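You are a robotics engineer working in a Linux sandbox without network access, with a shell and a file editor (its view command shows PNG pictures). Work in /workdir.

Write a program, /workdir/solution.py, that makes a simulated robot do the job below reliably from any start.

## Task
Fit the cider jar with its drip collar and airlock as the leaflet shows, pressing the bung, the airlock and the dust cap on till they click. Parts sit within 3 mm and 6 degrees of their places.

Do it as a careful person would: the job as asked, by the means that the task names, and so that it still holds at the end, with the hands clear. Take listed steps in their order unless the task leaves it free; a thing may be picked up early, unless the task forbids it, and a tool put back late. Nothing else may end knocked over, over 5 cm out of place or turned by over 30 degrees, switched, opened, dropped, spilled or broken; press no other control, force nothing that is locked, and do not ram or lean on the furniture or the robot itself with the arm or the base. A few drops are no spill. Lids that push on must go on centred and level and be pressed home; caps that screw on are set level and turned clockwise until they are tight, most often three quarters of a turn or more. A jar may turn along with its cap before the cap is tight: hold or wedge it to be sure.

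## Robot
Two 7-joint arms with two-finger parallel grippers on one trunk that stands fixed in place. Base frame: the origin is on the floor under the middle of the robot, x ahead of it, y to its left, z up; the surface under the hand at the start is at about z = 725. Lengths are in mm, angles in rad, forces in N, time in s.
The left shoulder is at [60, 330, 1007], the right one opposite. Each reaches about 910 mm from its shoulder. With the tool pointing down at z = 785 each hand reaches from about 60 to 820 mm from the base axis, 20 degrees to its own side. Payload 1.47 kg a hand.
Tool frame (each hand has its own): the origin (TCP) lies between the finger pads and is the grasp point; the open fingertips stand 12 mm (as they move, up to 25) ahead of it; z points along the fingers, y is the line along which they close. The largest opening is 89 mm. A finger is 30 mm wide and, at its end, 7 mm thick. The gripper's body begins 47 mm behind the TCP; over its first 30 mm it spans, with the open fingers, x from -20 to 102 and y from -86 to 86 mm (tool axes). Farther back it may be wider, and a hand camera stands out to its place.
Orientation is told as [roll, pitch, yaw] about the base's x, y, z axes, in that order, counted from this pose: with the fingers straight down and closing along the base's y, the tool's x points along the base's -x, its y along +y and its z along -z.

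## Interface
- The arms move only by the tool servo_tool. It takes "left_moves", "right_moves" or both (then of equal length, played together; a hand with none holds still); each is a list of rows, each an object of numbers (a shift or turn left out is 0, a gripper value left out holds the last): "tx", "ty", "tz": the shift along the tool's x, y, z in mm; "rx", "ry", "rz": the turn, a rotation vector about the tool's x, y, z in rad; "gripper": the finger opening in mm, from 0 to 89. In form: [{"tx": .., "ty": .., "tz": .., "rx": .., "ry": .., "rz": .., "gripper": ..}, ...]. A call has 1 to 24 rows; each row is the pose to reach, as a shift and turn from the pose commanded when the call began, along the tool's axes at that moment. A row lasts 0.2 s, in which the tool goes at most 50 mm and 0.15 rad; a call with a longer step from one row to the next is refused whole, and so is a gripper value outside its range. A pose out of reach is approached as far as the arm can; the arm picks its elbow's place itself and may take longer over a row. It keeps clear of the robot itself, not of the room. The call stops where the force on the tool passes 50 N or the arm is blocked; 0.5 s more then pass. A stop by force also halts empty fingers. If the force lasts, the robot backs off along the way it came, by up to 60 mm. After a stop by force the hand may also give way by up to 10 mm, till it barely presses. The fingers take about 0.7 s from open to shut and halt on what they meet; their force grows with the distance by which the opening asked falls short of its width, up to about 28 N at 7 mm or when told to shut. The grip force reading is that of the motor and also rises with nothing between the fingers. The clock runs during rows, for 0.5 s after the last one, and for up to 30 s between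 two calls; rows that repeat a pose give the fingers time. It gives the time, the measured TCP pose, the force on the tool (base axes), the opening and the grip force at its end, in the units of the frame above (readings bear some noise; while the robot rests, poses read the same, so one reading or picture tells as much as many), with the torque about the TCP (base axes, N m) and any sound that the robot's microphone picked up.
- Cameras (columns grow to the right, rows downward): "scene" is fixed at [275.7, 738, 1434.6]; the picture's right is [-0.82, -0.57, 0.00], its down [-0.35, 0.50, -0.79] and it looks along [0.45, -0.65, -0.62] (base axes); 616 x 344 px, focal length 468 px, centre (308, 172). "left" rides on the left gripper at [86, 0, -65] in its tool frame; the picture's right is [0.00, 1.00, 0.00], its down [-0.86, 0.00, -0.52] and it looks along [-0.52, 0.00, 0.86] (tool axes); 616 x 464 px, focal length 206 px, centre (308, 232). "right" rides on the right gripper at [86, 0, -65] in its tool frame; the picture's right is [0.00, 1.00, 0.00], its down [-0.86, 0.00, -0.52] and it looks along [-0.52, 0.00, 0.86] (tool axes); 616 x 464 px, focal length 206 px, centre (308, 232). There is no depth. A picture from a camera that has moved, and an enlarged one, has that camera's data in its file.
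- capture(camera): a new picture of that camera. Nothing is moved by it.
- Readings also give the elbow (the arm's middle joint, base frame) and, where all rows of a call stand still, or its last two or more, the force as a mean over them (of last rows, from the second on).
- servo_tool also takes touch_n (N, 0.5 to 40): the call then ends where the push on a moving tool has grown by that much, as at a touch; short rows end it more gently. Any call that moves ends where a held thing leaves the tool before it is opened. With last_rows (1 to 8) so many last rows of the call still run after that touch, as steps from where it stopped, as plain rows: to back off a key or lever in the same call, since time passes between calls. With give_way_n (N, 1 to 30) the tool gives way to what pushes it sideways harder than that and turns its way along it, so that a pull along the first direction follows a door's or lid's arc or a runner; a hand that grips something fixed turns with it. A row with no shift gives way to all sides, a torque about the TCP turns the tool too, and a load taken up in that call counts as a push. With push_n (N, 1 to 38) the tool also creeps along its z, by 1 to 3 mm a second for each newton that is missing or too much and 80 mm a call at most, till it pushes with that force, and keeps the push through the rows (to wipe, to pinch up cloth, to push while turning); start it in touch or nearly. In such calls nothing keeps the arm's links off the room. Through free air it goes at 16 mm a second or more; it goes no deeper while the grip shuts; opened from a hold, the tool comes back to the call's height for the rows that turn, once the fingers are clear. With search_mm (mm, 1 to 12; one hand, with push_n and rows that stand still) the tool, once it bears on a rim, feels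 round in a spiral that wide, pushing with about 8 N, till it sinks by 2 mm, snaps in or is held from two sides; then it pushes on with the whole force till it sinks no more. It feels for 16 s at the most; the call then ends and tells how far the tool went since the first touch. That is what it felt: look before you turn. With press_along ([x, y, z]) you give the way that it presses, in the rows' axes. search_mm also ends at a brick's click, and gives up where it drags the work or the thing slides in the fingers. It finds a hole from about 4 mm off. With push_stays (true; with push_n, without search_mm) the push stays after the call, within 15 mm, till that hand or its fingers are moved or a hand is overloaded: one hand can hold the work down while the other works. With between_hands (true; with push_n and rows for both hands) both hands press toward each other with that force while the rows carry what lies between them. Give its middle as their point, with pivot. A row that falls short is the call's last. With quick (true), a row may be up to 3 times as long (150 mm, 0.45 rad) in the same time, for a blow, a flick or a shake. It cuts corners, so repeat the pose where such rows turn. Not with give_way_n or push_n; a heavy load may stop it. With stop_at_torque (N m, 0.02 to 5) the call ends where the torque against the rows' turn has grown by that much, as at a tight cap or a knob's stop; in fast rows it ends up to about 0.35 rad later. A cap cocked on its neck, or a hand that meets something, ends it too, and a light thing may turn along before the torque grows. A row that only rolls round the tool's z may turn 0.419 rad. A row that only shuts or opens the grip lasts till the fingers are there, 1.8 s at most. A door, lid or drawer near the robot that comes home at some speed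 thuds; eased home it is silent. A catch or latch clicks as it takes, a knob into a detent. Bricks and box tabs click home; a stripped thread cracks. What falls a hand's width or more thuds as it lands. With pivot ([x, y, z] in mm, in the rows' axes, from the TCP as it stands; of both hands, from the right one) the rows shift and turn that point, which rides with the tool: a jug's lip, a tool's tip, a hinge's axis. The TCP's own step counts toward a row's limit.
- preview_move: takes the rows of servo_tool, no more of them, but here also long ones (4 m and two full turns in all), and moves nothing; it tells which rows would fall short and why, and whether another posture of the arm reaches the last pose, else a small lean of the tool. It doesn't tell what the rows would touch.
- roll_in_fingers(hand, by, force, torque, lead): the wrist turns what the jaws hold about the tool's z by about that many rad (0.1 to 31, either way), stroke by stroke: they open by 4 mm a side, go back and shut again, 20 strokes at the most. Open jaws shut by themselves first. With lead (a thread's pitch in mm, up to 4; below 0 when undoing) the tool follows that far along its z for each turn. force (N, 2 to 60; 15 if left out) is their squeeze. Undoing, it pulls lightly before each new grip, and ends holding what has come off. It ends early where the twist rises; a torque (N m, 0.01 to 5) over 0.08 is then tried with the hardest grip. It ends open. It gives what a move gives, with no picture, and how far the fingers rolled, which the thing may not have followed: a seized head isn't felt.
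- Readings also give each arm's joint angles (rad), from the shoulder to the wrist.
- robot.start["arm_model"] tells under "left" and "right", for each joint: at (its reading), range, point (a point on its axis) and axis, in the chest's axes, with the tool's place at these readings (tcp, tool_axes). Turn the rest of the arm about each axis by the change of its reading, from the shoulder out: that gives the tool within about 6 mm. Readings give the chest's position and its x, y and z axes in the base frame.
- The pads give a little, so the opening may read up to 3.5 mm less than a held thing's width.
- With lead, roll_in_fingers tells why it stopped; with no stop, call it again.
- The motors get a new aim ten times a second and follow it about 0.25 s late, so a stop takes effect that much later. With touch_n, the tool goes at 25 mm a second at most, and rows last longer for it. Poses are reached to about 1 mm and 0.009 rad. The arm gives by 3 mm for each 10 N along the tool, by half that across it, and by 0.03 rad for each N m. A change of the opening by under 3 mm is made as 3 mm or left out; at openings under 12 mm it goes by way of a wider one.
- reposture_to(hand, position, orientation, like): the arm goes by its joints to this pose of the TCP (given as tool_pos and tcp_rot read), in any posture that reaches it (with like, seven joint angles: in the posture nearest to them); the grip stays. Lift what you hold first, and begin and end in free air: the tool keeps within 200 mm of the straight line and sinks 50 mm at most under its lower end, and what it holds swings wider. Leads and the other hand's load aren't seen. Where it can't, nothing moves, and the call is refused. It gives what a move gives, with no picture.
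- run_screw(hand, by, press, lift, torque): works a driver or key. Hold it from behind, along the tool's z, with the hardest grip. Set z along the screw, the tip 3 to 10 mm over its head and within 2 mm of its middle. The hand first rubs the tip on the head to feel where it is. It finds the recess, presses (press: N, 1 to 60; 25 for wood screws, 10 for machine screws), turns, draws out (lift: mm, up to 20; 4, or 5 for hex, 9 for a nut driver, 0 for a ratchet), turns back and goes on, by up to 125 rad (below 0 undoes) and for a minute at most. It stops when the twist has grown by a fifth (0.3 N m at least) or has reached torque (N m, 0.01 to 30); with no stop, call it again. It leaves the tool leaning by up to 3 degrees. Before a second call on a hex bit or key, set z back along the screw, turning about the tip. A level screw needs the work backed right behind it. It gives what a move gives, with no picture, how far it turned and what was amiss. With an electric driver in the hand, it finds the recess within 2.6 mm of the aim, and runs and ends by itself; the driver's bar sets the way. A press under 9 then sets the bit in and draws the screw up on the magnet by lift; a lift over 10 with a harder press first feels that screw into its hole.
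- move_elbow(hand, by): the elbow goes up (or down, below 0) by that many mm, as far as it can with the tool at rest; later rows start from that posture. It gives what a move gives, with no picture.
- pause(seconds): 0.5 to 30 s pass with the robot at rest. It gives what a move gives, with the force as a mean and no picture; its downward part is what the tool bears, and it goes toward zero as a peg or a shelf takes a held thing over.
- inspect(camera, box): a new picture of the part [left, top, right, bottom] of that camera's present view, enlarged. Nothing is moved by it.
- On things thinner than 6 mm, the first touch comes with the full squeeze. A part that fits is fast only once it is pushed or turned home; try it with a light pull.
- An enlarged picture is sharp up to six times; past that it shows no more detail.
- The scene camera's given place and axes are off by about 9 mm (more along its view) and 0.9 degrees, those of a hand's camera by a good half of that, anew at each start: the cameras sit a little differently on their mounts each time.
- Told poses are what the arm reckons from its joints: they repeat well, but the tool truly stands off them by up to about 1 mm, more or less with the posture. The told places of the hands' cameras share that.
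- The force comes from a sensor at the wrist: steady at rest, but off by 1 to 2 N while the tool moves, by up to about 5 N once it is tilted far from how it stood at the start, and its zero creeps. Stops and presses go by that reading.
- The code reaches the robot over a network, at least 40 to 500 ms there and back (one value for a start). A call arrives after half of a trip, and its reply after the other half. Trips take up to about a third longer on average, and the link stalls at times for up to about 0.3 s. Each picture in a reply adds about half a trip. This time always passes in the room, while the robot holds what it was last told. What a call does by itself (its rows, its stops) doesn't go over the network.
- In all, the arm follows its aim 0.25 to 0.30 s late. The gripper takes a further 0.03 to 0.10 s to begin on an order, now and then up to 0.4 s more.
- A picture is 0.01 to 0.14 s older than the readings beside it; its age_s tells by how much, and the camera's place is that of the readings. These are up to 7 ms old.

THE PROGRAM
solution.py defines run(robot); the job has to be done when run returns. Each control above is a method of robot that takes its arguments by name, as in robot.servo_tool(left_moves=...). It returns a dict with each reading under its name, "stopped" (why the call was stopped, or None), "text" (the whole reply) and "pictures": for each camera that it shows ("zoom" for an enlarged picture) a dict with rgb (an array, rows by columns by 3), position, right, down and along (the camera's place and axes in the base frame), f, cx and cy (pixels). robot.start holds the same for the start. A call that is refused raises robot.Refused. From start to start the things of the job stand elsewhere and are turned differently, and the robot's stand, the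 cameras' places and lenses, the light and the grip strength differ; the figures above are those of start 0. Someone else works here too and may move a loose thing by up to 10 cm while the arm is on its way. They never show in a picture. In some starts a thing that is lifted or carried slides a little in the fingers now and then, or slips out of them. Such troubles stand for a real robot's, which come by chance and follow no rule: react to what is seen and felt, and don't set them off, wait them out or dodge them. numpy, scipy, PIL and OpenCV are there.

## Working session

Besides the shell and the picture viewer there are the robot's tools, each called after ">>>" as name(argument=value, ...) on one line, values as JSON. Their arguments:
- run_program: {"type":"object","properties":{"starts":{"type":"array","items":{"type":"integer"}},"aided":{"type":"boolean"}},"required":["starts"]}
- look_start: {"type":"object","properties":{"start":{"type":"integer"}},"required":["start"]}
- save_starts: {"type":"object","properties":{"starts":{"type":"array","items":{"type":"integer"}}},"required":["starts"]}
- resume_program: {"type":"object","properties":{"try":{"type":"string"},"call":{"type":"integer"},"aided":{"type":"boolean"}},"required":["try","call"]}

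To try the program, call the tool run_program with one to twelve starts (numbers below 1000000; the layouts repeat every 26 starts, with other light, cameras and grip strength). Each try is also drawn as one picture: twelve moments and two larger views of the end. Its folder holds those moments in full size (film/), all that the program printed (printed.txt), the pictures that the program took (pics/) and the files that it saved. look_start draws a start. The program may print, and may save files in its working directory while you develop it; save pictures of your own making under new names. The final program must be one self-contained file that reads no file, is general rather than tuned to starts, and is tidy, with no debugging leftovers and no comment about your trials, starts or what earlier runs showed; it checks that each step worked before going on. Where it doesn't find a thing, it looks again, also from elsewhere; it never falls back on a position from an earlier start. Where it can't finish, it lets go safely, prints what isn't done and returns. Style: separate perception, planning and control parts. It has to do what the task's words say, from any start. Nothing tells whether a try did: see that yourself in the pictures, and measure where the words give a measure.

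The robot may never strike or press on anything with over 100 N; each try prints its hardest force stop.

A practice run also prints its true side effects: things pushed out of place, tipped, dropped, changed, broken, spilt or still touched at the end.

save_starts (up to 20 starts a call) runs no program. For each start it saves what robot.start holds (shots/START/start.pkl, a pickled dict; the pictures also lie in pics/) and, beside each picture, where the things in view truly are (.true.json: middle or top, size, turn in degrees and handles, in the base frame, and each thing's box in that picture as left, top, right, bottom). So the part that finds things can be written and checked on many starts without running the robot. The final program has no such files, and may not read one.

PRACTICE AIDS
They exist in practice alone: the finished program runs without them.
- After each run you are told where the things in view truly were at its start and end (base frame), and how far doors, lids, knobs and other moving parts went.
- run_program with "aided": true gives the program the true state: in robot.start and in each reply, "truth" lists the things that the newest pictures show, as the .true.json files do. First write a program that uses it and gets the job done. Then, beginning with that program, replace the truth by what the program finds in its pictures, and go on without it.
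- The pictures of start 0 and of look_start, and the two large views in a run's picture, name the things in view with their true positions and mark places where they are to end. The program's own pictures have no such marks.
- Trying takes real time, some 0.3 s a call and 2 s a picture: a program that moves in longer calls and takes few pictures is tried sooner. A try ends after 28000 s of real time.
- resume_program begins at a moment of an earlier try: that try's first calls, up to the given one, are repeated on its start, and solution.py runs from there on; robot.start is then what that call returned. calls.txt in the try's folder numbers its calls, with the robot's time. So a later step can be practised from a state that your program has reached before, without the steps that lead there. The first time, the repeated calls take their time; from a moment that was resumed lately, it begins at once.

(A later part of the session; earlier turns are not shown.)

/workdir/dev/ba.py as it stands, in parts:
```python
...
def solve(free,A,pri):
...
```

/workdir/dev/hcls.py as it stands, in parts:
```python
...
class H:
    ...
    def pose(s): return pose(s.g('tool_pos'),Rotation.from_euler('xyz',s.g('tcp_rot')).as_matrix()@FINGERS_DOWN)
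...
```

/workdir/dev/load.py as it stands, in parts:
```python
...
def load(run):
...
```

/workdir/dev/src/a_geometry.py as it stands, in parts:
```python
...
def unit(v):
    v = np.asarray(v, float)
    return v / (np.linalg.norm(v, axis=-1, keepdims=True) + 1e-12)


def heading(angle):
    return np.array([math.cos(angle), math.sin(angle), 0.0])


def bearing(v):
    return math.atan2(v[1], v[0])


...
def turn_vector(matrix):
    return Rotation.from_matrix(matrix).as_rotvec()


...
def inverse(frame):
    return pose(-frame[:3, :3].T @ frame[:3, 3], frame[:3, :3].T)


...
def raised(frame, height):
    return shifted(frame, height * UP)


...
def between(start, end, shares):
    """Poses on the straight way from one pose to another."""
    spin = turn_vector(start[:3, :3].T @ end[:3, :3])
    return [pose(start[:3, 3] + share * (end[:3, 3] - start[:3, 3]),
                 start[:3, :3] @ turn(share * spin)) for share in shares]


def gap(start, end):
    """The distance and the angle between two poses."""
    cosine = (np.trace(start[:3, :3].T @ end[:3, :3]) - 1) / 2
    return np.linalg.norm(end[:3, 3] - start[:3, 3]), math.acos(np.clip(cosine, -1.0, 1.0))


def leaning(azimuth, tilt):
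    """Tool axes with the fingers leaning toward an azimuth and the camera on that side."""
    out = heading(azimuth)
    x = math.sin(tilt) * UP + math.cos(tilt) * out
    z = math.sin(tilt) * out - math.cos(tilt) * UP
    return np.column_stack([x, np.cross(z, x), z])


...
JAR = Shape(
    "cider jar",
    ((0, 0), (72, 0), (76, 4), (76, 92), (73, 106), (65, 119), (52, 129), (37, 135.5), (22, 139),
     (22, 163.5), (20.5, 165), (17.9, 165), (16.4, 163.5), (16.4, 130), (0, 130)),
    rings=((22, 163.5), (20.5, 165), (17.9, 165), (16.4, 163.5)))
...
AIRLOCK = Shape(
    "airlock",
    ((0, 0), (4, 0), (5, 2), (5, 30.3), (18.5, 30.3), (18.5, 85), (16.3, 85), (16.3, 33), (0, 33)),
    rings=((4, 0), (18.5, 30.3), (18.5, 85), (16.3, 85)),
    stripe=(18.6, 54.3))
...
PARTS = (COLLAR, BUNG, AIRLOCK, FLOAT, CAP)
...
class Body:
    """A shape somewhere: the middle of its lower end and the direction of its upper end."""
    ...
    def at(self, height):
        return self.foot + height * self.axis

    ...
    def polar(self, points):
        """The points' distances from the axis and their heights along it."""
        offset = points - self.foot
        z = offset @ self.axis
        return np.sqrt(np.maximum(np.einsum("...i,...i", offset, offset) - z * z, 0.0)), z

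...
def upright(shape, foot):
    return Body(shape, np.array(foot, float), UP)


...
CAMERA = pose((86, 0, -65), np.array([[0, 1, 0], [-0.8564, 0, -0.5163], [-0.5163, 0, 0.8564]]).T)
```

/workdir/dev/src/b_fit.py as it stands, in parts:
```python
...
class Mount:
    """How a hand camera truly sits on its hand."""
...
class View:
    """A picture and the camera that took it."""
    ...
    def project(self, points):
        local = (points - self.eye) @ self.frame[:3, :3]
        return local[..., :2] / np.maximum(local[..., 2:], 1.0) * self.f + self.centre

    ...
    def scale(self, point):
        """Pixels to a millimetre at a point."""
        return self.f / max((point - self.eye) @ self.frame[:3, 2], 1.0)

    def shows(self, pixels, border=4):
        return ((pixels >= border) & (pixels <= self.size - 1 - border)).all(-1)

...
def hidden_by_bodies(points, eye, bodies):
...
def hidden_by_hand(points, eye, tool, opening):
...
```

View /workdir/dev/a.png

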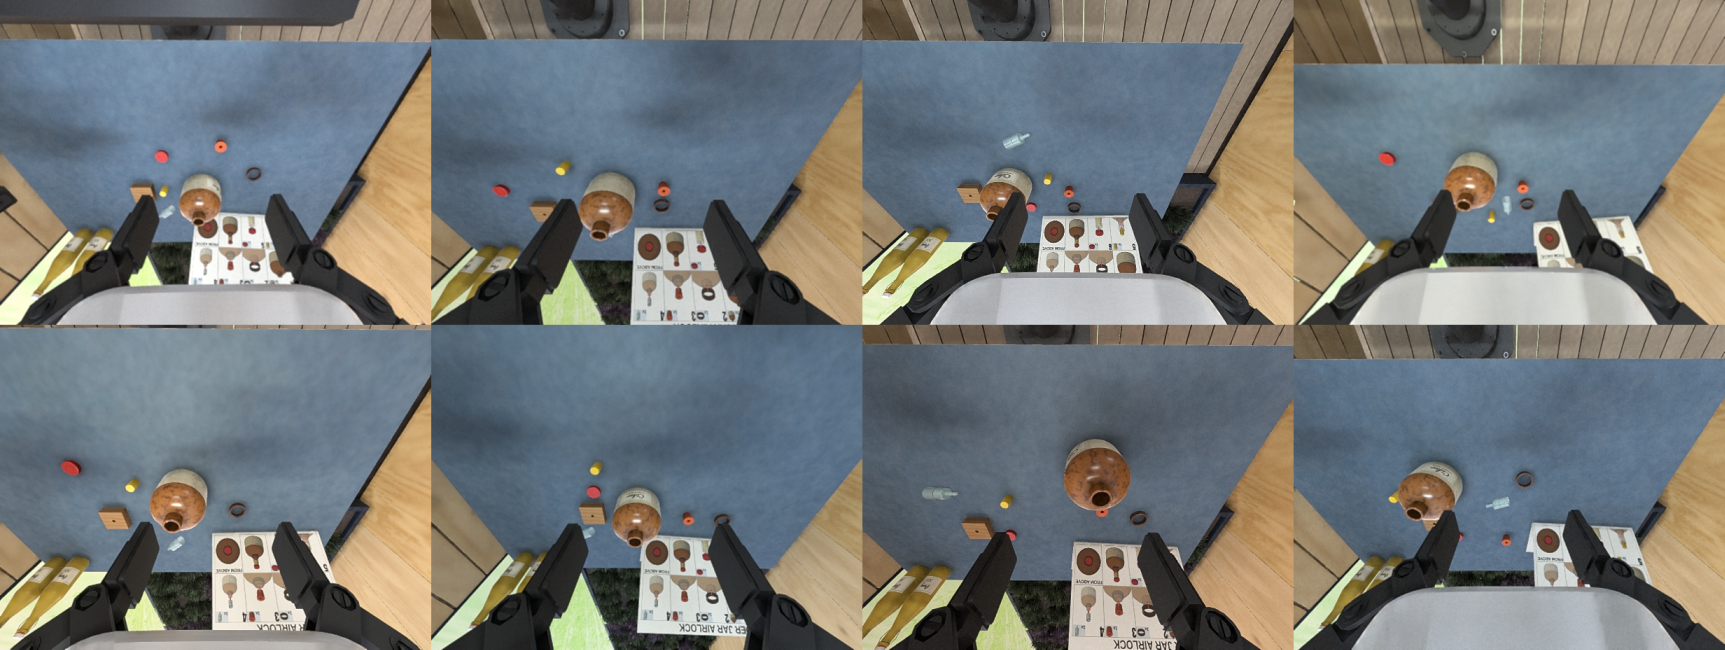

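```bash
cd /workdir; cat > dev/lib.py <<'E'
import json,glob,pickle,sys,os
for f in sorted(glob.glob('/workdir/dev/src/*.py')): exec(compile(open(f).read(),f,'exec'))
sys.path.insert(0,'/workdir/dev');from mont import mont
np.set_printoptions(precision=2,suppress=True,linewidth=170)
def things(s):
    T={}
    for f in glob.glob(f'/workdir/shots/{s}/pics/*.true.json'):
        for t in json.load(open(f))['things']: T[t['name']]=t
    return T
def bodies(T):
    B={}
    for sh in (JAR,)+PARTS:
        if sh.name not in T: continue
        t=T[sh.name];c=np.array(t['centre'],float)
        if sh is AIRLOCK: a=-heading(np.radians(t['yaw']));c[2]=743.5;B[sh]=Body(sh,c-42.5*a,a)
        else: B[sh]=upright(sh,(c[0],c[1],725))
    return B
def start(s): return pickle.load(open(f'/workdir/shots/{s}/start.pkl','rb'))
STARTS=sorted(int(x) for x in os.listdir('/workdir/shots'))
E
cat > dev/t6.py <<'E'
from lib import *
import matplotlib; matplotlib.use('Agg')
E
cat > dev/t6.py <<'E'
exec(open('/workdir/dev/lib.py').read())
S={}
for s in STARTS:
    T=things(s);B=bodies(T);st=start(s)
    for cam in('left','right'):
        v=View(st['pictures'][cam],Mount(CAMERA),89);im=v.rgb.astype(np.float32)+4;L=np.log(im)
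        blue=(im[...,2]>1.15*im[...,0])&(im[...,1]>60);tab=np.median(L[blue],0)
        S.setdefault('table',[]).append(np.r_[tab[0]-tab[1],tab[2]-tab[1],tab.mean()])
        n=L-tab;F=np.dstack([n[...,0]-n[...,1],n[...,2]-n[...,1],n.mean(-1)])
        S.setdefault('tabspread',[]).append(np.percentile(np.abs(F[blue]),98,axis=0))
        P={sh.name:b.at(120) if sh is JAR else b.at(58) if sh is AIRLOCK else b.centre for sh,b in B.items()}
        if 'airlock holder' in T: P['holder']=np.array(T['airlock holder']['centre'])
        for nme,p in P.items():
            if hidden_by_hand(p[None],v.eye,v.tool,89)[0] or (nme!='cider jar' and hidden_by_bodies(p[None],v.eye,[B[JAR]])[0]): continue
            u=v.project(p)
            if not v.shows(u,20): continue
            r=int(v.scale(p)*({'cider jar':50}.get(nme,32)))+2;x,y=u.astype(int);f=F[max(y-r,0):y+r,max(x-r,0):x+r].reshape(-1,3)
            k=f[:,2] if nme=='airlock' else f[:,0]-f[:,1]
            f=f[k>=np.percentile(k,50 if nme in('cider jar','holder') else 90)]
            S.setdefault(nme,[]).append(np.median(f,0))
for k,v in S.items():
    v=np.array(v);a=np.degrees(np.arctan2(-v[:,1],v[:,0]));print('%-12s'%k,len(v),'p5',np.percentile(v,5,0),'p50',np.percentile(v,50,0),'p95',np.percentile(v,95,0),'hue',np.percentile(a,[3,15,50,85,97]).round(),'sat',np.percentile(np.hypot(v[:,0],v[:,1]),[3,50,97]))
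E
python3 dev/t6.py
```

```text
table        68 p5 [-0.22  0.08  4.63] p50 [-0.18  0.14  4.77] p95 [-0.12  0.18  4.94] hue [-153. -146. -142. -138. -135.] sat [0.14 0.22 0.28]
tabspread    68 p5 [0.03 0.03 0.22] p50 [0.04 0.04 0.28] p95 [0.07 0.06 0.34] hue [-53. -49. -44. -37. -32.] sat [0.04 0.06 0.11]
cider jar    62 p5 [ 0.55 -0.67 -0.34] p50 [ 0.56 -0.63 -0.22] p95 [ 0.58 -0.59 -0.13] hue [46. 47. 48. 49. 50.] sat [0.79 0.85 0.89]
drip collar  62 p5 [ 0.38 -0.44 -1.27] p50 [ 0.47 -0.34 -1.04] p95 [ 0.57 -0.24 -0.18] hue [30. 34. 35. 39. 51.] sat [0.43 0.58 0.92]
bung         58 p5 [ 0.83 -0.66 -0.94] p50 [ 0.9  -0.58 -0.64] p95 [ 0.98 -0.54 -0.09] hue [31. 32. 33. 34. 36.] sat [0.98 1.07 1.22]
float        63 p5 [ 0.31 -1.4  -0.39] p50 [ 0.34 -1.25 -0.25] p95 [ 0.36 -0.96  0.14] hue [72. 73. 75. 76. 76.] sat [0.97 1.29 1.44]
dust cap     60 p5 [ 0.94 -0.32 -0.45] p50 [ 1.12 -0.17 -0.12] p95 [ 1.34 -0.12  0.07] hue [ 7.  7.  9. 12. 13.] sat [0.9  1.13 1.39]
airlock      58 p5 [ 0.03 -0.14  0.44] p50 [ 0.06 -0.12  0.53] p95 [ 0.09 -0.09  0.61] hue [47. 56. 62. 71. 75.] sat [0.1  0.14 0.16]
holder       22 p5 [ 0.42 -0.52 -0.1 ] p50 [ 0.43 -0.51  0.09] p95 [ 0.44 -0.48  0.13] hue [48. 49. 50. 50. 50.] sat [0.62 0.66 0.68]
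```

```bash
cd /workdir; cat > dev/src/d_chain.py <<'E'
# ======================================================================================
# Planning: arm kinematics
# ======================================================================================

LINKS = np.array([(0, 0, 0), (0, 0, 0), (0, 0, 0), (52.5, 0, 293), (-77.5, 0, 342.5), (0, 0, 0),
                  (-76, 0, 97)])
FLANGE = pose((0, 0, 150), np.diag([-1.0, -1.0, 1.0]))
ARM_SPHERES = ((2, (0, 0, 90), 62), (2, (0, 0, 180), 62), (3, (0, 0, 0), 77), (3, (-77, 0, 90), 62),
               (4, (0, 0, -170), 60), (4, (0, 0, -110), 64), (4, (0, 0, -55), 66),
               (4, (0, 0, 0), 64), (5, (-38, 0, 0), 57), (5, (-76, 0, 0), 57),
               (5, (-76, 0, 40), 52), (5, (-76, 0, 80), 49))     # link, centre, radius with margin


def dot(a, b):
    return np.einsum("...i,...i", a, b)


class Chain:
    """One arm's joints. Postures are joint angles, counted the same way round for both arms."""

    def __init__(self, model, chest):
        self.shoulder = np.array(chest) + model["point"][0]
        self.low, self.high = np.array(model["range"]).T
        self.signs = np.where(np.arange(7) % 2, 1.0, np.sign(model["axis"][0][2]))
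        self.outward = math.copysign(1.0, self.shoulder[1])

    def frames(self, postures):
        """The frames of the seven links and of the tool."""
        postures = np.asarray(postures, float)
        frame, frames = pose(self.shoulder), []
        for joint, offset in enumerate(LINKS):
            a, b = (2, 0) if joint % 2 else (0, 1)
            link = np.broadcast_to(pose(offset), postures.shape[:-1] + (4, 4)).copy()
            link[..., a, a] = link[..., b, b] = np.cos(postures[..., joint])
            link[..., b, a] = np.sin(postures[..., joint])
            link[..., a, b] = -link[..., b, a]
            frame = frame @ link
            frames.append(frame)
        return np.stack(frames + [frame @ FLANGE], axis=-3)

    def tool(self, postures):
        return self.frames(postures)[..., 7, :, :]

    def spheres(self, postures):
        """Centres and radii of spheres that cover the arm."""
        links, centres, radii = (np.array(column) for column in zip(*ARM_SPHERES))
        frames = self.frames(postures)[..., links, :3, :]
        return dot(frames[..., :3], centres[:, None]) + frames[..., 3], radii

    def postures(self, tools, samples=72):
        """Postures that reach some tool poses, a pair for each angle of the last joint, or NaN."""
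        flange = (np.asarray(tools) @ inverse(FLANGE))[..., None, :3, :]
        q7 = np.tile(np.linspace(self.low[6], self.high[6], samples), 2)
        cosine, sine = np.cos(q7)[:, None], np.sin(q7)[:, None]
        x6 = cosine * flange[..., 0] - sine * flange[..., 1]
        y6 = sine * flange[..., 0] + cosine * flange[..., 1]
        z6 = flange[..., 2]
        span = flange[..., 3] - LINKS[6, 0] * x6 - LINKS[6, 2] * z6 - self.shoulder
        along, length = unit(span), np.linalg.norm(span, axis=-1)
        upper, fore = np.linalg.norm(LINKS[3:5], axis=1)
        upper_lean, fore_lean = np.arctan2(LINKS[3:5, 0], LINKS[3:5, 2])
        with np.errstate(invalid="ignore", divide="ignore"):
            bend = np.arccos((length ** 2 - upper ** 2 - fore ** 2) / (2 * upper * fore))
            off = fore_lean - np.arctan2(upper * np.sin(bend), fore + upper * np.cos(bend))
            across = unit(along - dot(along, y6)[..., None] * y6)
            swing = np.repeat((1, -1), samples) * np.arccos(np.cos(off) / dot(along, across))
        z4 = np.cos(swing)[..., None] * across + np.sin(swing)[..., None] * np.cross(y6, across)
        x4 = (along - np.cos(off)[..., None] * z4) / np.sin(off)[..., None]
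        y4 = np.cross(z4, x4)
        q4 = bend + upper_lean - fore_lean
        x3 = np.cos(q4)[..., None] * x4 + np.sin(q4)[..., None] * z4
        z3 = np.cross(x3, y4)
        side = np.where(x3[..., 2] > 0, -1, 1)
        return np.stack([np.arctan2(side * z3[..., 1], side * z3[..., 0]),
                         side * np.arccos(np.clip(z3[..., 2], -1, 1)),
                         np.arctan2(side * y4[..., 2], -side * x3[..., 2]), q4,
                         np.arctan2(-dot(y6, x4), dot(y6, y4)),
                         np.arctan2(dot(z6, np.cross(y6, z4)), dot(z6, z4)),
                         np.broadcast_to(q7, q4.shape)], axis=-1)

    def strain(self, postures):
        """How awkward postures are: elbow out, wrist twisted, near a limit or at full stretch."""
        q1, q2, q3, q4, q5, q6, q7 = np.moveaxis(postures, -1, 0)
        room = np.minimum(postures - self.low, self.high - postures)
        cost = (1.5 * (np.sin(q2) * np.sin(q3)) ** 2 + 0.1 * q3 ** 2 + 0.12 * q5 ** 2
                + 0.03 * q7 ** 2 + 4 * np.maximum(1.2 - q4, 0) ** 2
                + 10 * (np.maximum(0.35 - room, 0) ** 2).sum(-1))
        usable = (room > 0.08).all(-1) & (q4 > 0.62) & (q6 < 2.2) & (np.abs(q1) < 2.2)
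        return np.where(usable, cost, np.inf)

    def easiest(self, tool):
        postures = self.postures(tool)
        return postures[self.strain(postures).argmin()]

    def follow(self, posture, target, steps=8):
        """The posture after a straight move of the tool with the least joint motion, or None."""
        posture = np.array(posture)
        for goal in between(self.tool(posture), target, [*np.arange(1, steps) / steps, 1, 1, 1]):
            frames = self.frames(posture)
            tool = frames[7]
            axes = frames[np.arange(7), :3, 2 - np.arange(7) % 2]
            jacobian = np.hstack([np.cross(axes, tool[:3, 3] - frames[:7, :3, 3]) / 1000, axes]).T
            error = np.concatenate([(goal[:3, 3] - tool[:3, 3]) / 1000,
                                    turn_vector(goal[:3, :3] @ tool[:3, :3].T)])
            posture += jacobian.T @ np.linalg.solve(jacobian @ jacobian.T + 1e-5 * np.eye(6), error)
        reached = gap(self.tool(posture), target)[0] < 0.5 and np.isfinite(self.strain(posture))
        return posture if reached else None

E
cat > dev/t7.py <<'E'
exec(open('/workdir/dev/lib.py').read())
import time
st=start(0)
for side in('left','right'):
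    c=Chain(st['arm_model'][side],st['chest position']);q=np.array(st[side+'_joint angles'])*c.signs
    print(c.tool(q)[:3,3],st[side+'_tool_pos'])
    T=np.array([pose((np.random.uniform(400,800),np.random.uniform(-300,400),np.random.uniform(750,1000)),leaning(np.random.uniform(-3,3),np.random.uniform(0,1.5))) for _ in range(300)])
    t=time.time();Q=c.postures(T);s=c.strain(Q);print(time.time()-t,Q.shape,np.isfinite(s).any(1).mean())
    ok=np.isfinite(Q).all(-1);F=c.tool(Q[ok]);print(np.abs(F-np.broadcast_to(T[:,None],Q.shape[:2]+(4,4))[ok]).max())
    for p,tl in (((430,c.outward*340,1080),.54),((780,c.outward*330,1070),.6),((760,c.outward*80,1070),.6)):
        T=pose(p,leaning(bearing(p-c.shoulder),tl));q=c.easiest(T);t=time.time();print(q,c.follow(q,raised(T,-70)),time.time()-t)
E
python3 dev/t7.py
```

```text
[ 411.67  210.93 1056.15] [411.7, 210.8, 1056.4]
0.06603550910949707 (300, 144, 7) 0.6266666666666667
4.652360985346604e-08
[-0.03 -0.8   0.04  2.58  0.05  0.82 -0.04] [-0.02 -0.77  0.05  2.77  0.06  0.6  -0.05] 0.006777286529541016
[ 0.09  0.42 -0.12  1.44  0.08  0.69 -0.04] [ 0.09  0.46 -0.11  1.58  0.09  0.5  -0.06] 0.005837678909301758
[-0.26  0.52 -0.11  1.29  0.08  0.74 -0.04] [-0.26  0.55 -0.1   1.45  0.09  0.55 -0.05] 0.00561976432800293
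[ 358.22 -158.23 1097.12] [358.1, -158.5, 1097.6]
0.050199270248413086 (300, 144, 7) 0.5
1.0284151130690589e-07
[-0.08 -0.8   0.04  2.58  0.05  0.82 -0.04] [-0.08 -0.77  0.05  2.77  0.06  0.6  -0.05] 0.005891561508178711
[ 0.09  0.42 -0.12  1.44  0.08  0.69 -0.04] [ 0.09  0.46 -0.11  1.58  0.09  0.5  -0.06] 0.005410194396972656
[ 0.42  0.52 -0.11  1.29  0.08  0.74 -0.04] [ 0.42  0.55 -0.1   1.45  0.09  0.55 -0.05] 0.005305051803588867
```

```bash
cd /workdir; ls; ls dev dev/src; wc -l dev/src/*; cat dev/src/a_geometry.py
```

```text
dev
pics
runs
shots
solution.py
start0
dev:
a.png
arm1.py
b.png
ba.py
ba22.pkl
base0.py
exp1.py
exp2.py
exp3.py
exp4.py
exp5.py
fing.py
hcls.py
k0.py
lib.py
load.py
m1.py
mf.py
mom.py
mont.py
rec.py
sc0.png
sc1.png
sc2.png
show.py
src
t1.py
t2.py
t3.py
t4.py
t5.py
t6.py
t7.py
tab.py
tab2.py

dev/src:
a_geometry.py
b_fit.py
d_chain.py
  245 dev/src/a_geometry.py
  312 dev/src/b_fit.py
  108 dev/src/d_chain.py
  665 total
"""Fit the cider jar with its drip collar, bung, airlock, float and dust cap.

Lengths are in mm, angles in rad and forces in N. Poses are 4 x 4 matrices in the base frame
unless a name says otherwise. The file has five parts: geometry, perception, planning, control
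and the job itself.
"""
import itertools
import math
from dataclasses import dataclass
from functools import cached_property

import cv2
import numpy as np
from scipy.spatial.transform import Rotation

# ======================================================================================
# Geometry: poses, the shapes of the parts and the shape of the hand
# ======================================================================================

TABLE = 725.0
UP = np.array([0.0, 0.0, 1.0])
FINGERS_DOWN = np.diag([-1.0, 1.0, -1.0])
FULL_OPENING = 89.0


def unit(v):
    v = np.asarray(v, float)
    return v / (np.linalg.norm(v, axis=-1, keepdims=True) + 1e-12)


def heading(angle):
    return np.array([math.cos(angle), math.sin(angle), 0.0])


def bearing(v):
    return math.atan2(v[1], v[0])


def angle_between(a, b):
    return math.acos(np.clip(unit(a) @ unit(b), -1.0, 1.0))


def turn(vector):
    """The rotation matrix of a rotation vector."""
    return cv2.Rodrigues(np.array(vector, float))[0]


def turn_vector(matrix):
    return Rotation.from_matrix(matrix).as_rotvec()


def pose(position=(0.0, 0.0, 0.0), axes=None):
    result = np.eye(4)
    result[:3, 3] = position
    if axes is not None:
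        result[:3, :3] = axes
    return result


def inverse(frame):
    return pose(-frame[:3, :3].T @ frame[:3, 3], frame[:3, :3].T)


def shifted(frame, shift):
    return pose(frame[:3, 3] + shift, frame[:3, :3])


def raised(frame, height):
    return shifted(frame, height * UP)


def turned_about(pivot, vector):
    """The motion that turns things about a point."""
    axes = turn(vector)
    return pose(pivot - axes @ pivot, axes)


def apply(frame, points):
    return np.asarray(points, float) @ frame[:3, :3].T + frame[:3, 3]


def between(start, end, shares):
    """Poses on the straight way from one pose to another."""
    spin = turn_vector(start[:3, :3].T @ end[:3, :3])
    return [pose(start[:3, 3] + share * (end[:3, 3] - start[:3, 3]),
                 start[:3, :3] @ turn(share * spin)) for share in shares]


def gap(start, end):
    """The distance and the angle between two poses."""
    cosine = (np.trace(start[:3, :3].T @ end[:3, :3]) - 1) / 2
    return np.linalg.norm(end[:3, 3] - start[:3, 3]), math.acos(np.clip(cosine, -1.0, 1.0))


def leaning(azimuth, tilt):
    """Tool axes with the fingers leaning toward an azimuth and the camera on that side."""
    out = heading(azimuth)
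    x = math.sin(tilt) * UP + math.cos(tilt) * out
    z = math.sin(tilt) * out - math.cos(tilt) * UP
    return np.column_stack([x, np.cross(z, x), z])


@dataclass(frozen=True, eq=False)
class Shape:
    """A solid of revolution, the way up it stands on the finished jar."""
    name: str
    profile: tuple          # (radius, height) corners, counter-clockwise
    rings: tuple            # (radius, height) of the edges that show in a picture
    stripe: tuple = None    # (radius, height) of a dark line round it

    @cached_property
    def radius(self):
        return max(r for r, _ in self.profile)

    @cached_property
    def height(self):
        return max(z for _, z in self.profile)

    @cached_property
    def _section(self):
        image = np.zeros((int(10 * self.height) + 21, int(10 * self.radius) + 11), np.uint8)
        cv2.fillPoly(image, [np.round(10 * np.array(self.profile)).astype(np.int32) + (0, 10)], 1)
        return cv2.erode(image, np.ones((3, 3), np.uint8)).astype(bool)

    def contains(self, r, z):
        rows, columns = self._section.shape
        return self._section[np.clip(10 * z + 10.5, 0, rows - 1).astype(int),
                             np.clip(10 * r + 0.5, 0, columns - 1).astype(int)]

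    @cached_property
    def _distances(self):
        image = np.ones((int(2 * self.height) + 401, int(2 * self.radius) + 201), np.uint8)
        outer = [(0.0, 0.0)] + self.outside + [(0.0, self.height)]
        cv2.fillPoly(image, [np.round(2 * np.array(outer)).astype(np.int32) + (0, 200)], 0)
        return (cv2.distanceTransform(image, cv2.DIST_L2, 5)
                - cv2.distanceTransform(1 - image, cv2.DIST_L2, 5)) / 2

    def distance(self, r, z):
        """The distance to the solid with its hollows filled; it levels off at 100 mm."""
        rows, columns = self._distances.shape
        return self._distances[np.clip(2 * z + 200.5, 0, rows - 1).astype(int),
                               np.clip(2 * r + 0.5, 0, columns - 1).astype(int)]

    @cached_property
    def outside(self):
        """The corners of the outer wall, from the bottom up."""
        heights = [z for _, z in self.profile]
        first = len(heights) - 1 - heights[::-1].index(0) if heights[-1] else 1
        return list(self.profile[first:heights.index(self.height) + 1])


JAR = Shape(
    "cider jar",
    ((0, 0), (72, 0), (76, 4), (76, 92), (73, 106), (65, 119), (52, 129), (37, 135.5), (22, 139),
     (22, 163.5), (20.5, 165), (17.9, 165), (16.4, 163.5), (16.4, 130), (0, 130)),
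    rings=((22, 163.5), (20.5, 165), (17.9, 165), (16.4, 163.5)))
COLLAR = Shape(
    "drip collar",
    ((24, 0), (28, 0), (29, 1), (29, 15), (28, 16), (24, 16), (23, 15), (23, 1)),
    rings=((29, 1), (29, 15), (28, 16), (24, 16), (23, 15), (23, 1)))
BUNG = Shape(
    "bung",
    ((5.2, 0), (14.35, 0), (18.65, 34), (6.7, 34), (5.2, 32.5)),
    rings=((5.2, 0), (14.35, 0), (18.65, 34), (6.7, 34), (5.2, 32.5)))
AIRLOCK = Shape(
    "airlock",
    ((0, 0), (4, 0), (5, 2), (5, 30.3), (18.5, 30.3), (18.5, 85), (16.3, 85), (16.3, 33), (0, 33)),
    rings=((4, 0), (18.5, 30.3), (18.5, 85), (16.3, 85)),
    stripe=(18.6, 54.3))
FLOAT = Shape(
    "float",
    ((11, 0), (12.5, 0), (12.5, 38.5), (11, 40), (0, 40), (0, 38), (11, 38)),
    rings=((11, 0), (12.5, 0), (12.5, 38.5), (11, 40)))
CAP = Shape(
    "dust cap",
    ((19, 0), (22, 0), (22, 12.8), (20.8, 14), (0, 14), (0, 12), (19, 12)),
    rings=((19, 0), (22, 0), (22, 12.8), (20.8, 14)))
PARTS = (COLLAR, BUNG, AIRLOCK, FLOAT, CAP)


@dataclass(frozen=True, eq=False)
class Body:
    """A shape somewhere: the middle of its lower end and the direction of its upper end."""
    shape: Shape
    foot: np.ndarray
    axis: np.ndarray

    def at(self, height):
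        return self.foot + height * self.axis

    @property
    def centre(self):
        return self.at(self.shape.height / 2)

    @property
    def top(self):
        return self.at(self.shape.height)

    @property
    def tilt(self):
        return angle_between(self.axis, UP)

    def moved(self, motion):
        return Body(self.shape, apply(motion, self.foot), motion[:3, :3] @ self.axis)

    def polar(self, points):
        """The points' distances from the axis and their heights along it."""
        offset = points - self.foot
        z = offset @ self.axis
        return np.sqrt(np.maximum(np.einsum("...i,...i", offset, offset) - z * z, 0.0)), z

    def distance(self, points):
        return self.shape.distance(*self.polar(points))

    def circle(self, radius, height, count):
        """Points on a circle round the axis, and its tangents there."""
        a = unit(np.cross(self.axis, (0.31, 0.83, 0.46)))
        b = np.cross(self.axis, a)
        angles = np.linspace(0, 2 * math.pi, count, endpoint=False)[:, None]
        return (self.at(height) + radius * (np.cos(angles) * a + np.sin(angles) * b),
                np.cos(angles) * b - np.sin(angles) * a)


def upright(shape, foot):
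    return Body(shape, np.array(foot, float), UP)


def fingertip(opening):
    """How far the fingertips stand ahead of the TCP; the fingers swing on 55 mm links."""
    return math.sqrt(55.0 ** 2 - (opening / 2 - 8.9) ** 2) - 29.95


def finger_boxes(opening):
    """(lowest corner, highest corner) of the fingers and their links, in the tool frame."""
    tip, y = fingertip(opening), opening / 2
    one_side = [((-15.5, y, tip - 40), (15.5, y + 7, tip)),
                ((-9, y + 5, tip - 45), (9, y + 14, tip - 13)),
                ((-16, y + 3, tip - 62), (16, y + 26, tip - 38))]
    return one_side + [((x0, -y1, z0), (x1, -y0, z1)) for (x0, y0, z0), (x1, y1, z1) in one_side]


PALM = ((-22, -55, -100), (22, 55, -47))
CAMERA = pose((86, 0, -65), np.array([[0, 1, 0], [-0.8564, 0, -0.5163], [-0.5163, 0, 0.8564]]).T)
```

```bash
cd /workdir; cat dev/src/b_fit.py
```

```text
# ======================================================================================
# Perception: camera views and the fitting of shapes to their edges
# ======================================================================================

@dataclass(frozen=True)
class Mount:
    """How a hand camera truly sits on its hand."""
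    frame: np.ndarray
    zoom: float = 1.0


class View:
    """A picture and the camera that took it."""

    def __init__(self, picture, mount=None, opening=None):
        told = pose(picture["position"],
                    np.column_stack([picture["right"], picture["down"], picture["along"]]))
        self.tool = None if mount is None else told @ inverse(CAMERA)
        self.frame = told if mount is None else self.tool @ mount.frame
        self.eye = self.frame[:3, 3]
        self.f = picture["f"] * (1.0 if mount is None else mount.zoom)
        self.centre = np.array([picture["cx"], picture["cy"]]) - 0.5
        self.rgb = picture["rgb"]
        self.size = np.array(self.rgb.shape[1::-1])
        self.opening = opening

    def project(self, points):
        local = (points - self.eye) @ self.frame[:3, :3]
        return local[..., :2] / np.maximum(local[..., 2:], 1.0) * self.f + self.centre

    def onto_level(self, pixels, height):
        """Where the rays through some pixels meet a level plane."""
        slopes = (np.asarray(pixels, float) - self.centre) / self.f
        rays = np.concatenate([slopes, np.ones_like(slopes[..., :1])], -1) @ self.frame[:3, :3].T
        return self.eye + rays * (height - self.eye[2]) / np.minimum(rays[..., 2:], -1e-3)

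    def scale(self, point):
        """Pixels to a millimetre at a point."""
        return self.f / max((point - self.eye) @ self.frame[:3, 2], 1.0)

    def shows(self, pixels, border=4):
        return ((pixels >= border) & (pixels <= self.size - 1 - border)).all(-1)

    def look_up(self, image, pixels):
        index = np.clip(pixels + 0.5, 0, self.size - 1).astype(int)
        return image[index[..., 1], index[..., 0]]

    @cached_property
    def smooth(self):
        return cv2.GaussianBlur(self.rgb.astype(np.float32), (0, 0), 1.1)

    @cached_property
    def _edge_tensor(self):
        gx, gy = (cv2.Sobel(self.smooth, cv2.CV_32F, *order) / 8 for order in ((1, 0), (0, 1)))
        xx, xy, yy = (gx * gx).sum(-1), (gx * gy).sum(-1), (gy * gy).sum(-1)
        return np.dstack([xx - yy, 2 * xy]) / (np.sqrt(xx + yy)[..., None] + 4.0) ** 2

    def edge_field(self, blur):
        """Edge strength and direction (as cosine and sine of the doubled angle), spread out."""
        return cv2.GaussianBlur(self._edge_tensor, (0, 0), max(blur, 0.6))

    def sample(self, pixels):
        return cv2.remap(self.smooth, pixels.astype(np.float32), None, cv2.INTER_LINEAR,
                         borderMode=cv2.BORDER_REPLICATE)


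@dataclass(frozen=True)
class Edges:
    """Points where a picture should show an edge, or a dark line, along a tangent."""
    points: np.ndarray
    tangents: np.ndarray
    dark: np.ndarray

    def __getitem__(self, keep):
        return Edges(self.points[keep], self.tangents[keep], self.dark[keep])

    def moved(self, motion):
        return Edges(apply(motion, self.points), self.tangents @ motion[:3, :3].T, self.dark)

    def in_picture(self, view):
        """The pixels and the edge normals there."""
        pixels = view.project(self.points)
        along = unit(view.project(self.points + 0.1 * self.tangents) - pixels)
        return pixels, along[:, ::-1] * (1, -1)


def joined_edges(pieces):
    return Edges(np.vstack([points for points, _, _ in pieces]),
                 np.vstack([np.broadcast_to(unit(tangents), points.shape)
                            for points, tangents, _ in pieces]),
                 np.concatenate([np.full(len(points), dark) for points, _, dark in pieces]))


def body_edges(body, eye):
    """A body's rings and the straight outlines of its walls, as seen from an eye."""
    shape = body.shape
    pieces = [(*body.circle(r, z, int(12 + 2.5 * r)), False) for r, z in shape.rings]
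    if shape.stripe:
        pieces.append((*body.circle(*shape.stripe, 90), True))
    distance, level = body.polar(eye)
    toward = unit(eye - body.at(level))
    for (r0, z0), (r1, z1) in zip(shape.outside, shape.outside[1:]):
        if z1 - z0 < 8 or r0 > 40:
            continue
        cosine = (r0 + (r1 - r0) * (level - z0) / (z1 - z0)) / max(distance, 1e-3)
        if abs(cosine) > 0.97:
            continue
        for side in (1, -1):
            out = cosine * toward + side * math.sqrt(1 - cosine ** 2) * np.cross(body.axis, toward)
            low, high = body.at(z0) + r0 * out, body.at(z1) + r1 * out
            shares = np.linspace(0.08, 0.92, int((z1 - z0) / 1.6))[:, None]
            pieces.append((low + shares * (high - low), high - low, False))
    return joined_edges(pieces)


def hidden_by_bodies(points, eye, bodies):
    rays = unit(eye - points)
    hidden = np.zeros(len(points), bool)
    for body in bodies:
        bound = math.hypot(body.shape.radius, body.shape.height / 2)
        nearest = np.einsum("ij,ij->i", body.centre - points, rays)
        miss = np.linalg.norm(points + nearest[:, None] * rays - body.centre, axis=1)
        near = np.flatnonzero((miss < bound) & (nearest > -bound) & ~hidden)
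        steps = np.maximum(nearest[near, None] + np.linspace(-bound, bound, 90), 0.7)
        samples = points[near, None] + steps[..., None] * rays[near, None]
        hidden[near] = body.shape.contains(*body.polar(samples)).any(1)
    return hidden


def hidden_by_hand(points, eye, tool, opening):
    to_tool = inverse(tool)
    start = apply(to_tool, eye)
    rays = apply(to_tool, points) - start + 1e-9
    hidden = np.zeros(len(points), bool)
    for low, high in finger_boxes(opening) + [PALM]:
        a, b = (np.array(low) - 0.6 - start) / rays, (np.array(high) + 0.6 - start) / rays
        hidden |= np.minimum(a, b).max(1) < np.minimum(np.maximum(a, b).min(1), 1.0)
    return hidden


def visible_edges(view, bodies, others=()):
    """The edges of some bodies that neither they, the hand nor other bodies hide."""
    pieces = [body_edges(body, view.eye) for body in bodies]
    edges = Edges(*(np.concatenate([getattr(piece, field) for piece in pieces])
                    for field in ("points", "tangents", "dark")))
    edges = edges[view.shows(view.project(edges.points))]
    if view.tool is not None:
        edges = edges[~hidden_by_hand(edges.points, view.eye, view.tool, view.opening)]
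    return edges[~hidden_by_bodies(edges.points, view.eye, [*bodies, *others])]


def match_edges(view, edges, width):
    """The nearest strong edge across each model edge: pixels, normals, offsets and weights."""
    pixels, normals = edges.in_picture(view)
    steps = np.arange(-width - 0.5, width + 0.51, 0.25)
    colours = view.sample(pixels[:, None] + normals[:, None] * steps[:, None])
    strength = np.linalg.norm(colours[:, 4:] - colours[:, :-4], axis=-1)
    brightness = colours.mean(-1)[edges.dark]
    strength[edges.dark] = (brightness.max(1, keepdims=True) - brightness[:, 2:-2]) / 2
    steps = steps[2:-2]
    peaks = np.zeros_like(strength)
    inner = strength[:, 1:-1]
    peaks[:, 1:-1] = inner * ((inner >= strength[:, :-2]) & (inner >= strength[:, 2:]))
    best = (peaks / (peaks + 8) * np.exp(-0.5 * (steps / width) ** 2)).argmax(1)
    found = peaks[np.arange(len(best)), best]
    return pixels, normals, steps[best], np.clip((found - 1.5) / 5, 0, 1)


@dataclass(frozen=True)
class Freedom:
    """One way in which a fit may move a model: a shift or a turn, up to some amount."""
    twist: np.ndarray
    reach: float
    step: float


def slide(direction, reach, step=1.0):
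    return Freedom(np.concatenate([direction, np.zeros(3)]), reach, step)


def swing(direction, reach, step=0.04):
    return Freedom(np.concatenate([np.zeros(3), direction]), reach, step)


@dataclass(frozen=True)
class Fit:
    motion: np.ndarray
    support: float      # the share of the model's visible edges that the picture confirms
    count: int          # how many edge points were visible


class EdgeFitter:
    """Moves a model, by a grid search and then by least squares, onto the edges in some views.

    `edges_of(view, motion)` gives the model's visible edges after a motion.
    """

    def __init__(self, views, edges_of, pivot, freedoms):
        self.views, self.edges_of, self.pivot = views, edges_of, pivot
        self.twists = np.array([freedom.twist for freedom in freedoms])
        self.reach = np.array([freedom.reach for freedom in freedoms])
        self.step = np.array([freedom.step for freedom in freedoms])

    def best(self, tries=4):
        fits = [self._refine(amounts) for amounts in self._search(tries)]
        return max(fits, key=lambda fit: fit.support, default=Fit(np.eye(4), 0.0, 0))

    def _motion(self, amounts):
        twist = amounts @ self.twists
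        return shifted(turned_about(self.pivot, twist[3:]), twist[:3])

    def _search(self, tries):
        counts = (self.reach / self.step).astype(int)
        grid = np.array(list(itertools.product(*(range(-n, n + 1) for n in counts))))
        twists = (grid * self.step) @ self.twists
        turns = Rotation.from_rotvec(twists[:, 3:]).as_matrix().transpose(0, 2, 1)
        scores = np.zeros(len(grid))
        for view in self.views:
            edges = self.edges_of(view, np.eye(4))
            if len(edges.points) < 12:
                continue
            edges = edges[::1 + len(edges.points) // 200]
            nx, ny = edges.in_picture(view)[1].T
            direction = np.column_stack([nx * nx - ny * ny, 2 * nx * ny])
            field = view.edge_field(0.5 * self.step[0] * view.scale(self.pivot))
            for part in np.array_split(np.arange(len(grid)), 1 + len(grid) // 2000):
                points = (edges.points - self.pivot) @ turns[part]
                pixels = view.project(points + (self.pivot + twists[part, :3])[:, None])
                agreement = (view.look_up(field, pixels) * direction).sum(-1)
                scores[part] += np.sqrt(np.maximum(agreement, 0)).sum(1)
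        starts = []
        while len(starts) < tries and scores.max() > 0:
            cell = grid[scores.argmax()]
            starts.append(cell * self.step)
            scores[np.abs(grid - cell).max(1) <= 1] = 0
        return starts

    def _refine(self, amounts):
        for width in (1.0, 0.7, 0.45, 0.3):
            visible = [self.edges_of(view, self._motion(amounts)) for view in self.views]
            if sum(len(edges.points) for edges in visible) < 12:
                return Fit(self._motion(amounts), 0.0, 0)
            for _ in range(2):
                rows, errors, weights = self._linearise(visible, amounts, width)
                prior = np.diag(1 / self.reach ** 2)
                change = np.linalg.solve(rows.T @ (rows * weights[:, None]) + 4 * prior,
                                         rows.T @ (errors * weights) - 4 * prior @ amounts)
                step = self._motion(amounts + change) @ inverse(self._motion(amounts))
                visible = [edges.moved(step) for edges in visible]
                amounts = amounts + change
        _, _, weights = self._linearise(visible, amounts, 0.3)
        return Fit(self._motion(amounts), float(weights.mean()), len(weights))

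    def _linearise(self, visible, amounts, width):
        pivot = apply(self._motion(amounts), self.pivot)
        rows, errors, weights = [], [], []
        for view, edges in zip(self.views, visible):
            if not len(edges.points):
                continue
            span = max(width * view.scale(pivot), 2.5)
            pixels, normals, offsets, found = match_edges(view, edges, span)
            flow = self.twists[:, None, :3] + np.cross(self.twists[:, None, 3:], edges.points - pivot)
            rows.append(((view.project(edges.points + 1e-3 * flow) - pixels) * normals).sum(-1).T * 1e3)
            errors.append(offsets)
            weights.append(found / (1 + (offsets / (0.5 * span)) ** 2))
        return np.vstack(rows), np.concatenate(errors), np.concatenate(weights)


def fit_bodies(views, bodies, freedoms, others=(), pivot=None):
    """Fits bodies that move as one; gives them moved, and the fit."""
    def edges_of(view, motion):
        return visible_edges(view, [body.moved(motion) for body in bodies], others)

    fit = EdgeFitter(views, edges_of, bodies[0].centre if pivot is None else pivot, freedoms).best()
    return [body.moved(fit.motion) for body in bodies], fit


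def finger_edges(opening):
    """The outlines of the fingers that the hand's own camera sees, in the tool frame."""
    lines = (((-15.25, 0.05, -6), (-15.25, 0.05, -32), 20),
             ((-10, 0.05, -1.04), (10, 0.05, -1.04), 16),
             ((15.45, 7.04, -4), (15.45, 7.04, -14), 12),
             ((14.45, 3, -1.22), (14.45, 6, -1.22), 12),
             ((15.45, 3, -39.85), (15.45, 6, -39.85), 8))
    pieces = []
    for side, (start, end, count) in itertools.product((1, -1), lines):
        points = (np.linspace(start, end, count) + (0, opening / 2, fingertip(opening))) * (1, side, 1)
        pieces.append((points, points[1] - points[0], False))
    return joined_edges(pieces)


def calibrate_mount(pictures, openings):
    """Finds a hand camera's true place from pictures of its own fingers."""
    at_rest = dict(zip(("right", "down", "along", "position"), CAMERA[:3].T))

    def attempt(zoom, start, reach):
        views = [View({**picture, **at_rest}, Mount(start, zoom), opening)
                 for picture, opening in zip(pictures, openings)]

        def edges_of(view, motion):
            edges = finger_edges(view.opening).moved(motion)
            return edges[view.shows(view.project(edges.points))]

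        freedoms = ([slide(axis, reach) for axis in np.eye(3)]
                    + [swing(axis, 0.012) for axis in np.eye(3)])
        fit = EdgeFitter(views, edges_of, np.zeros(3), freedoms).best()
        return Mount(inverse(fit.motion) @ start, zoom), fit.support

    mount, _ = attempt(1.0, CAMERA, 11.0)
    return attempt(1.0, mount.frame, 0.9)
```

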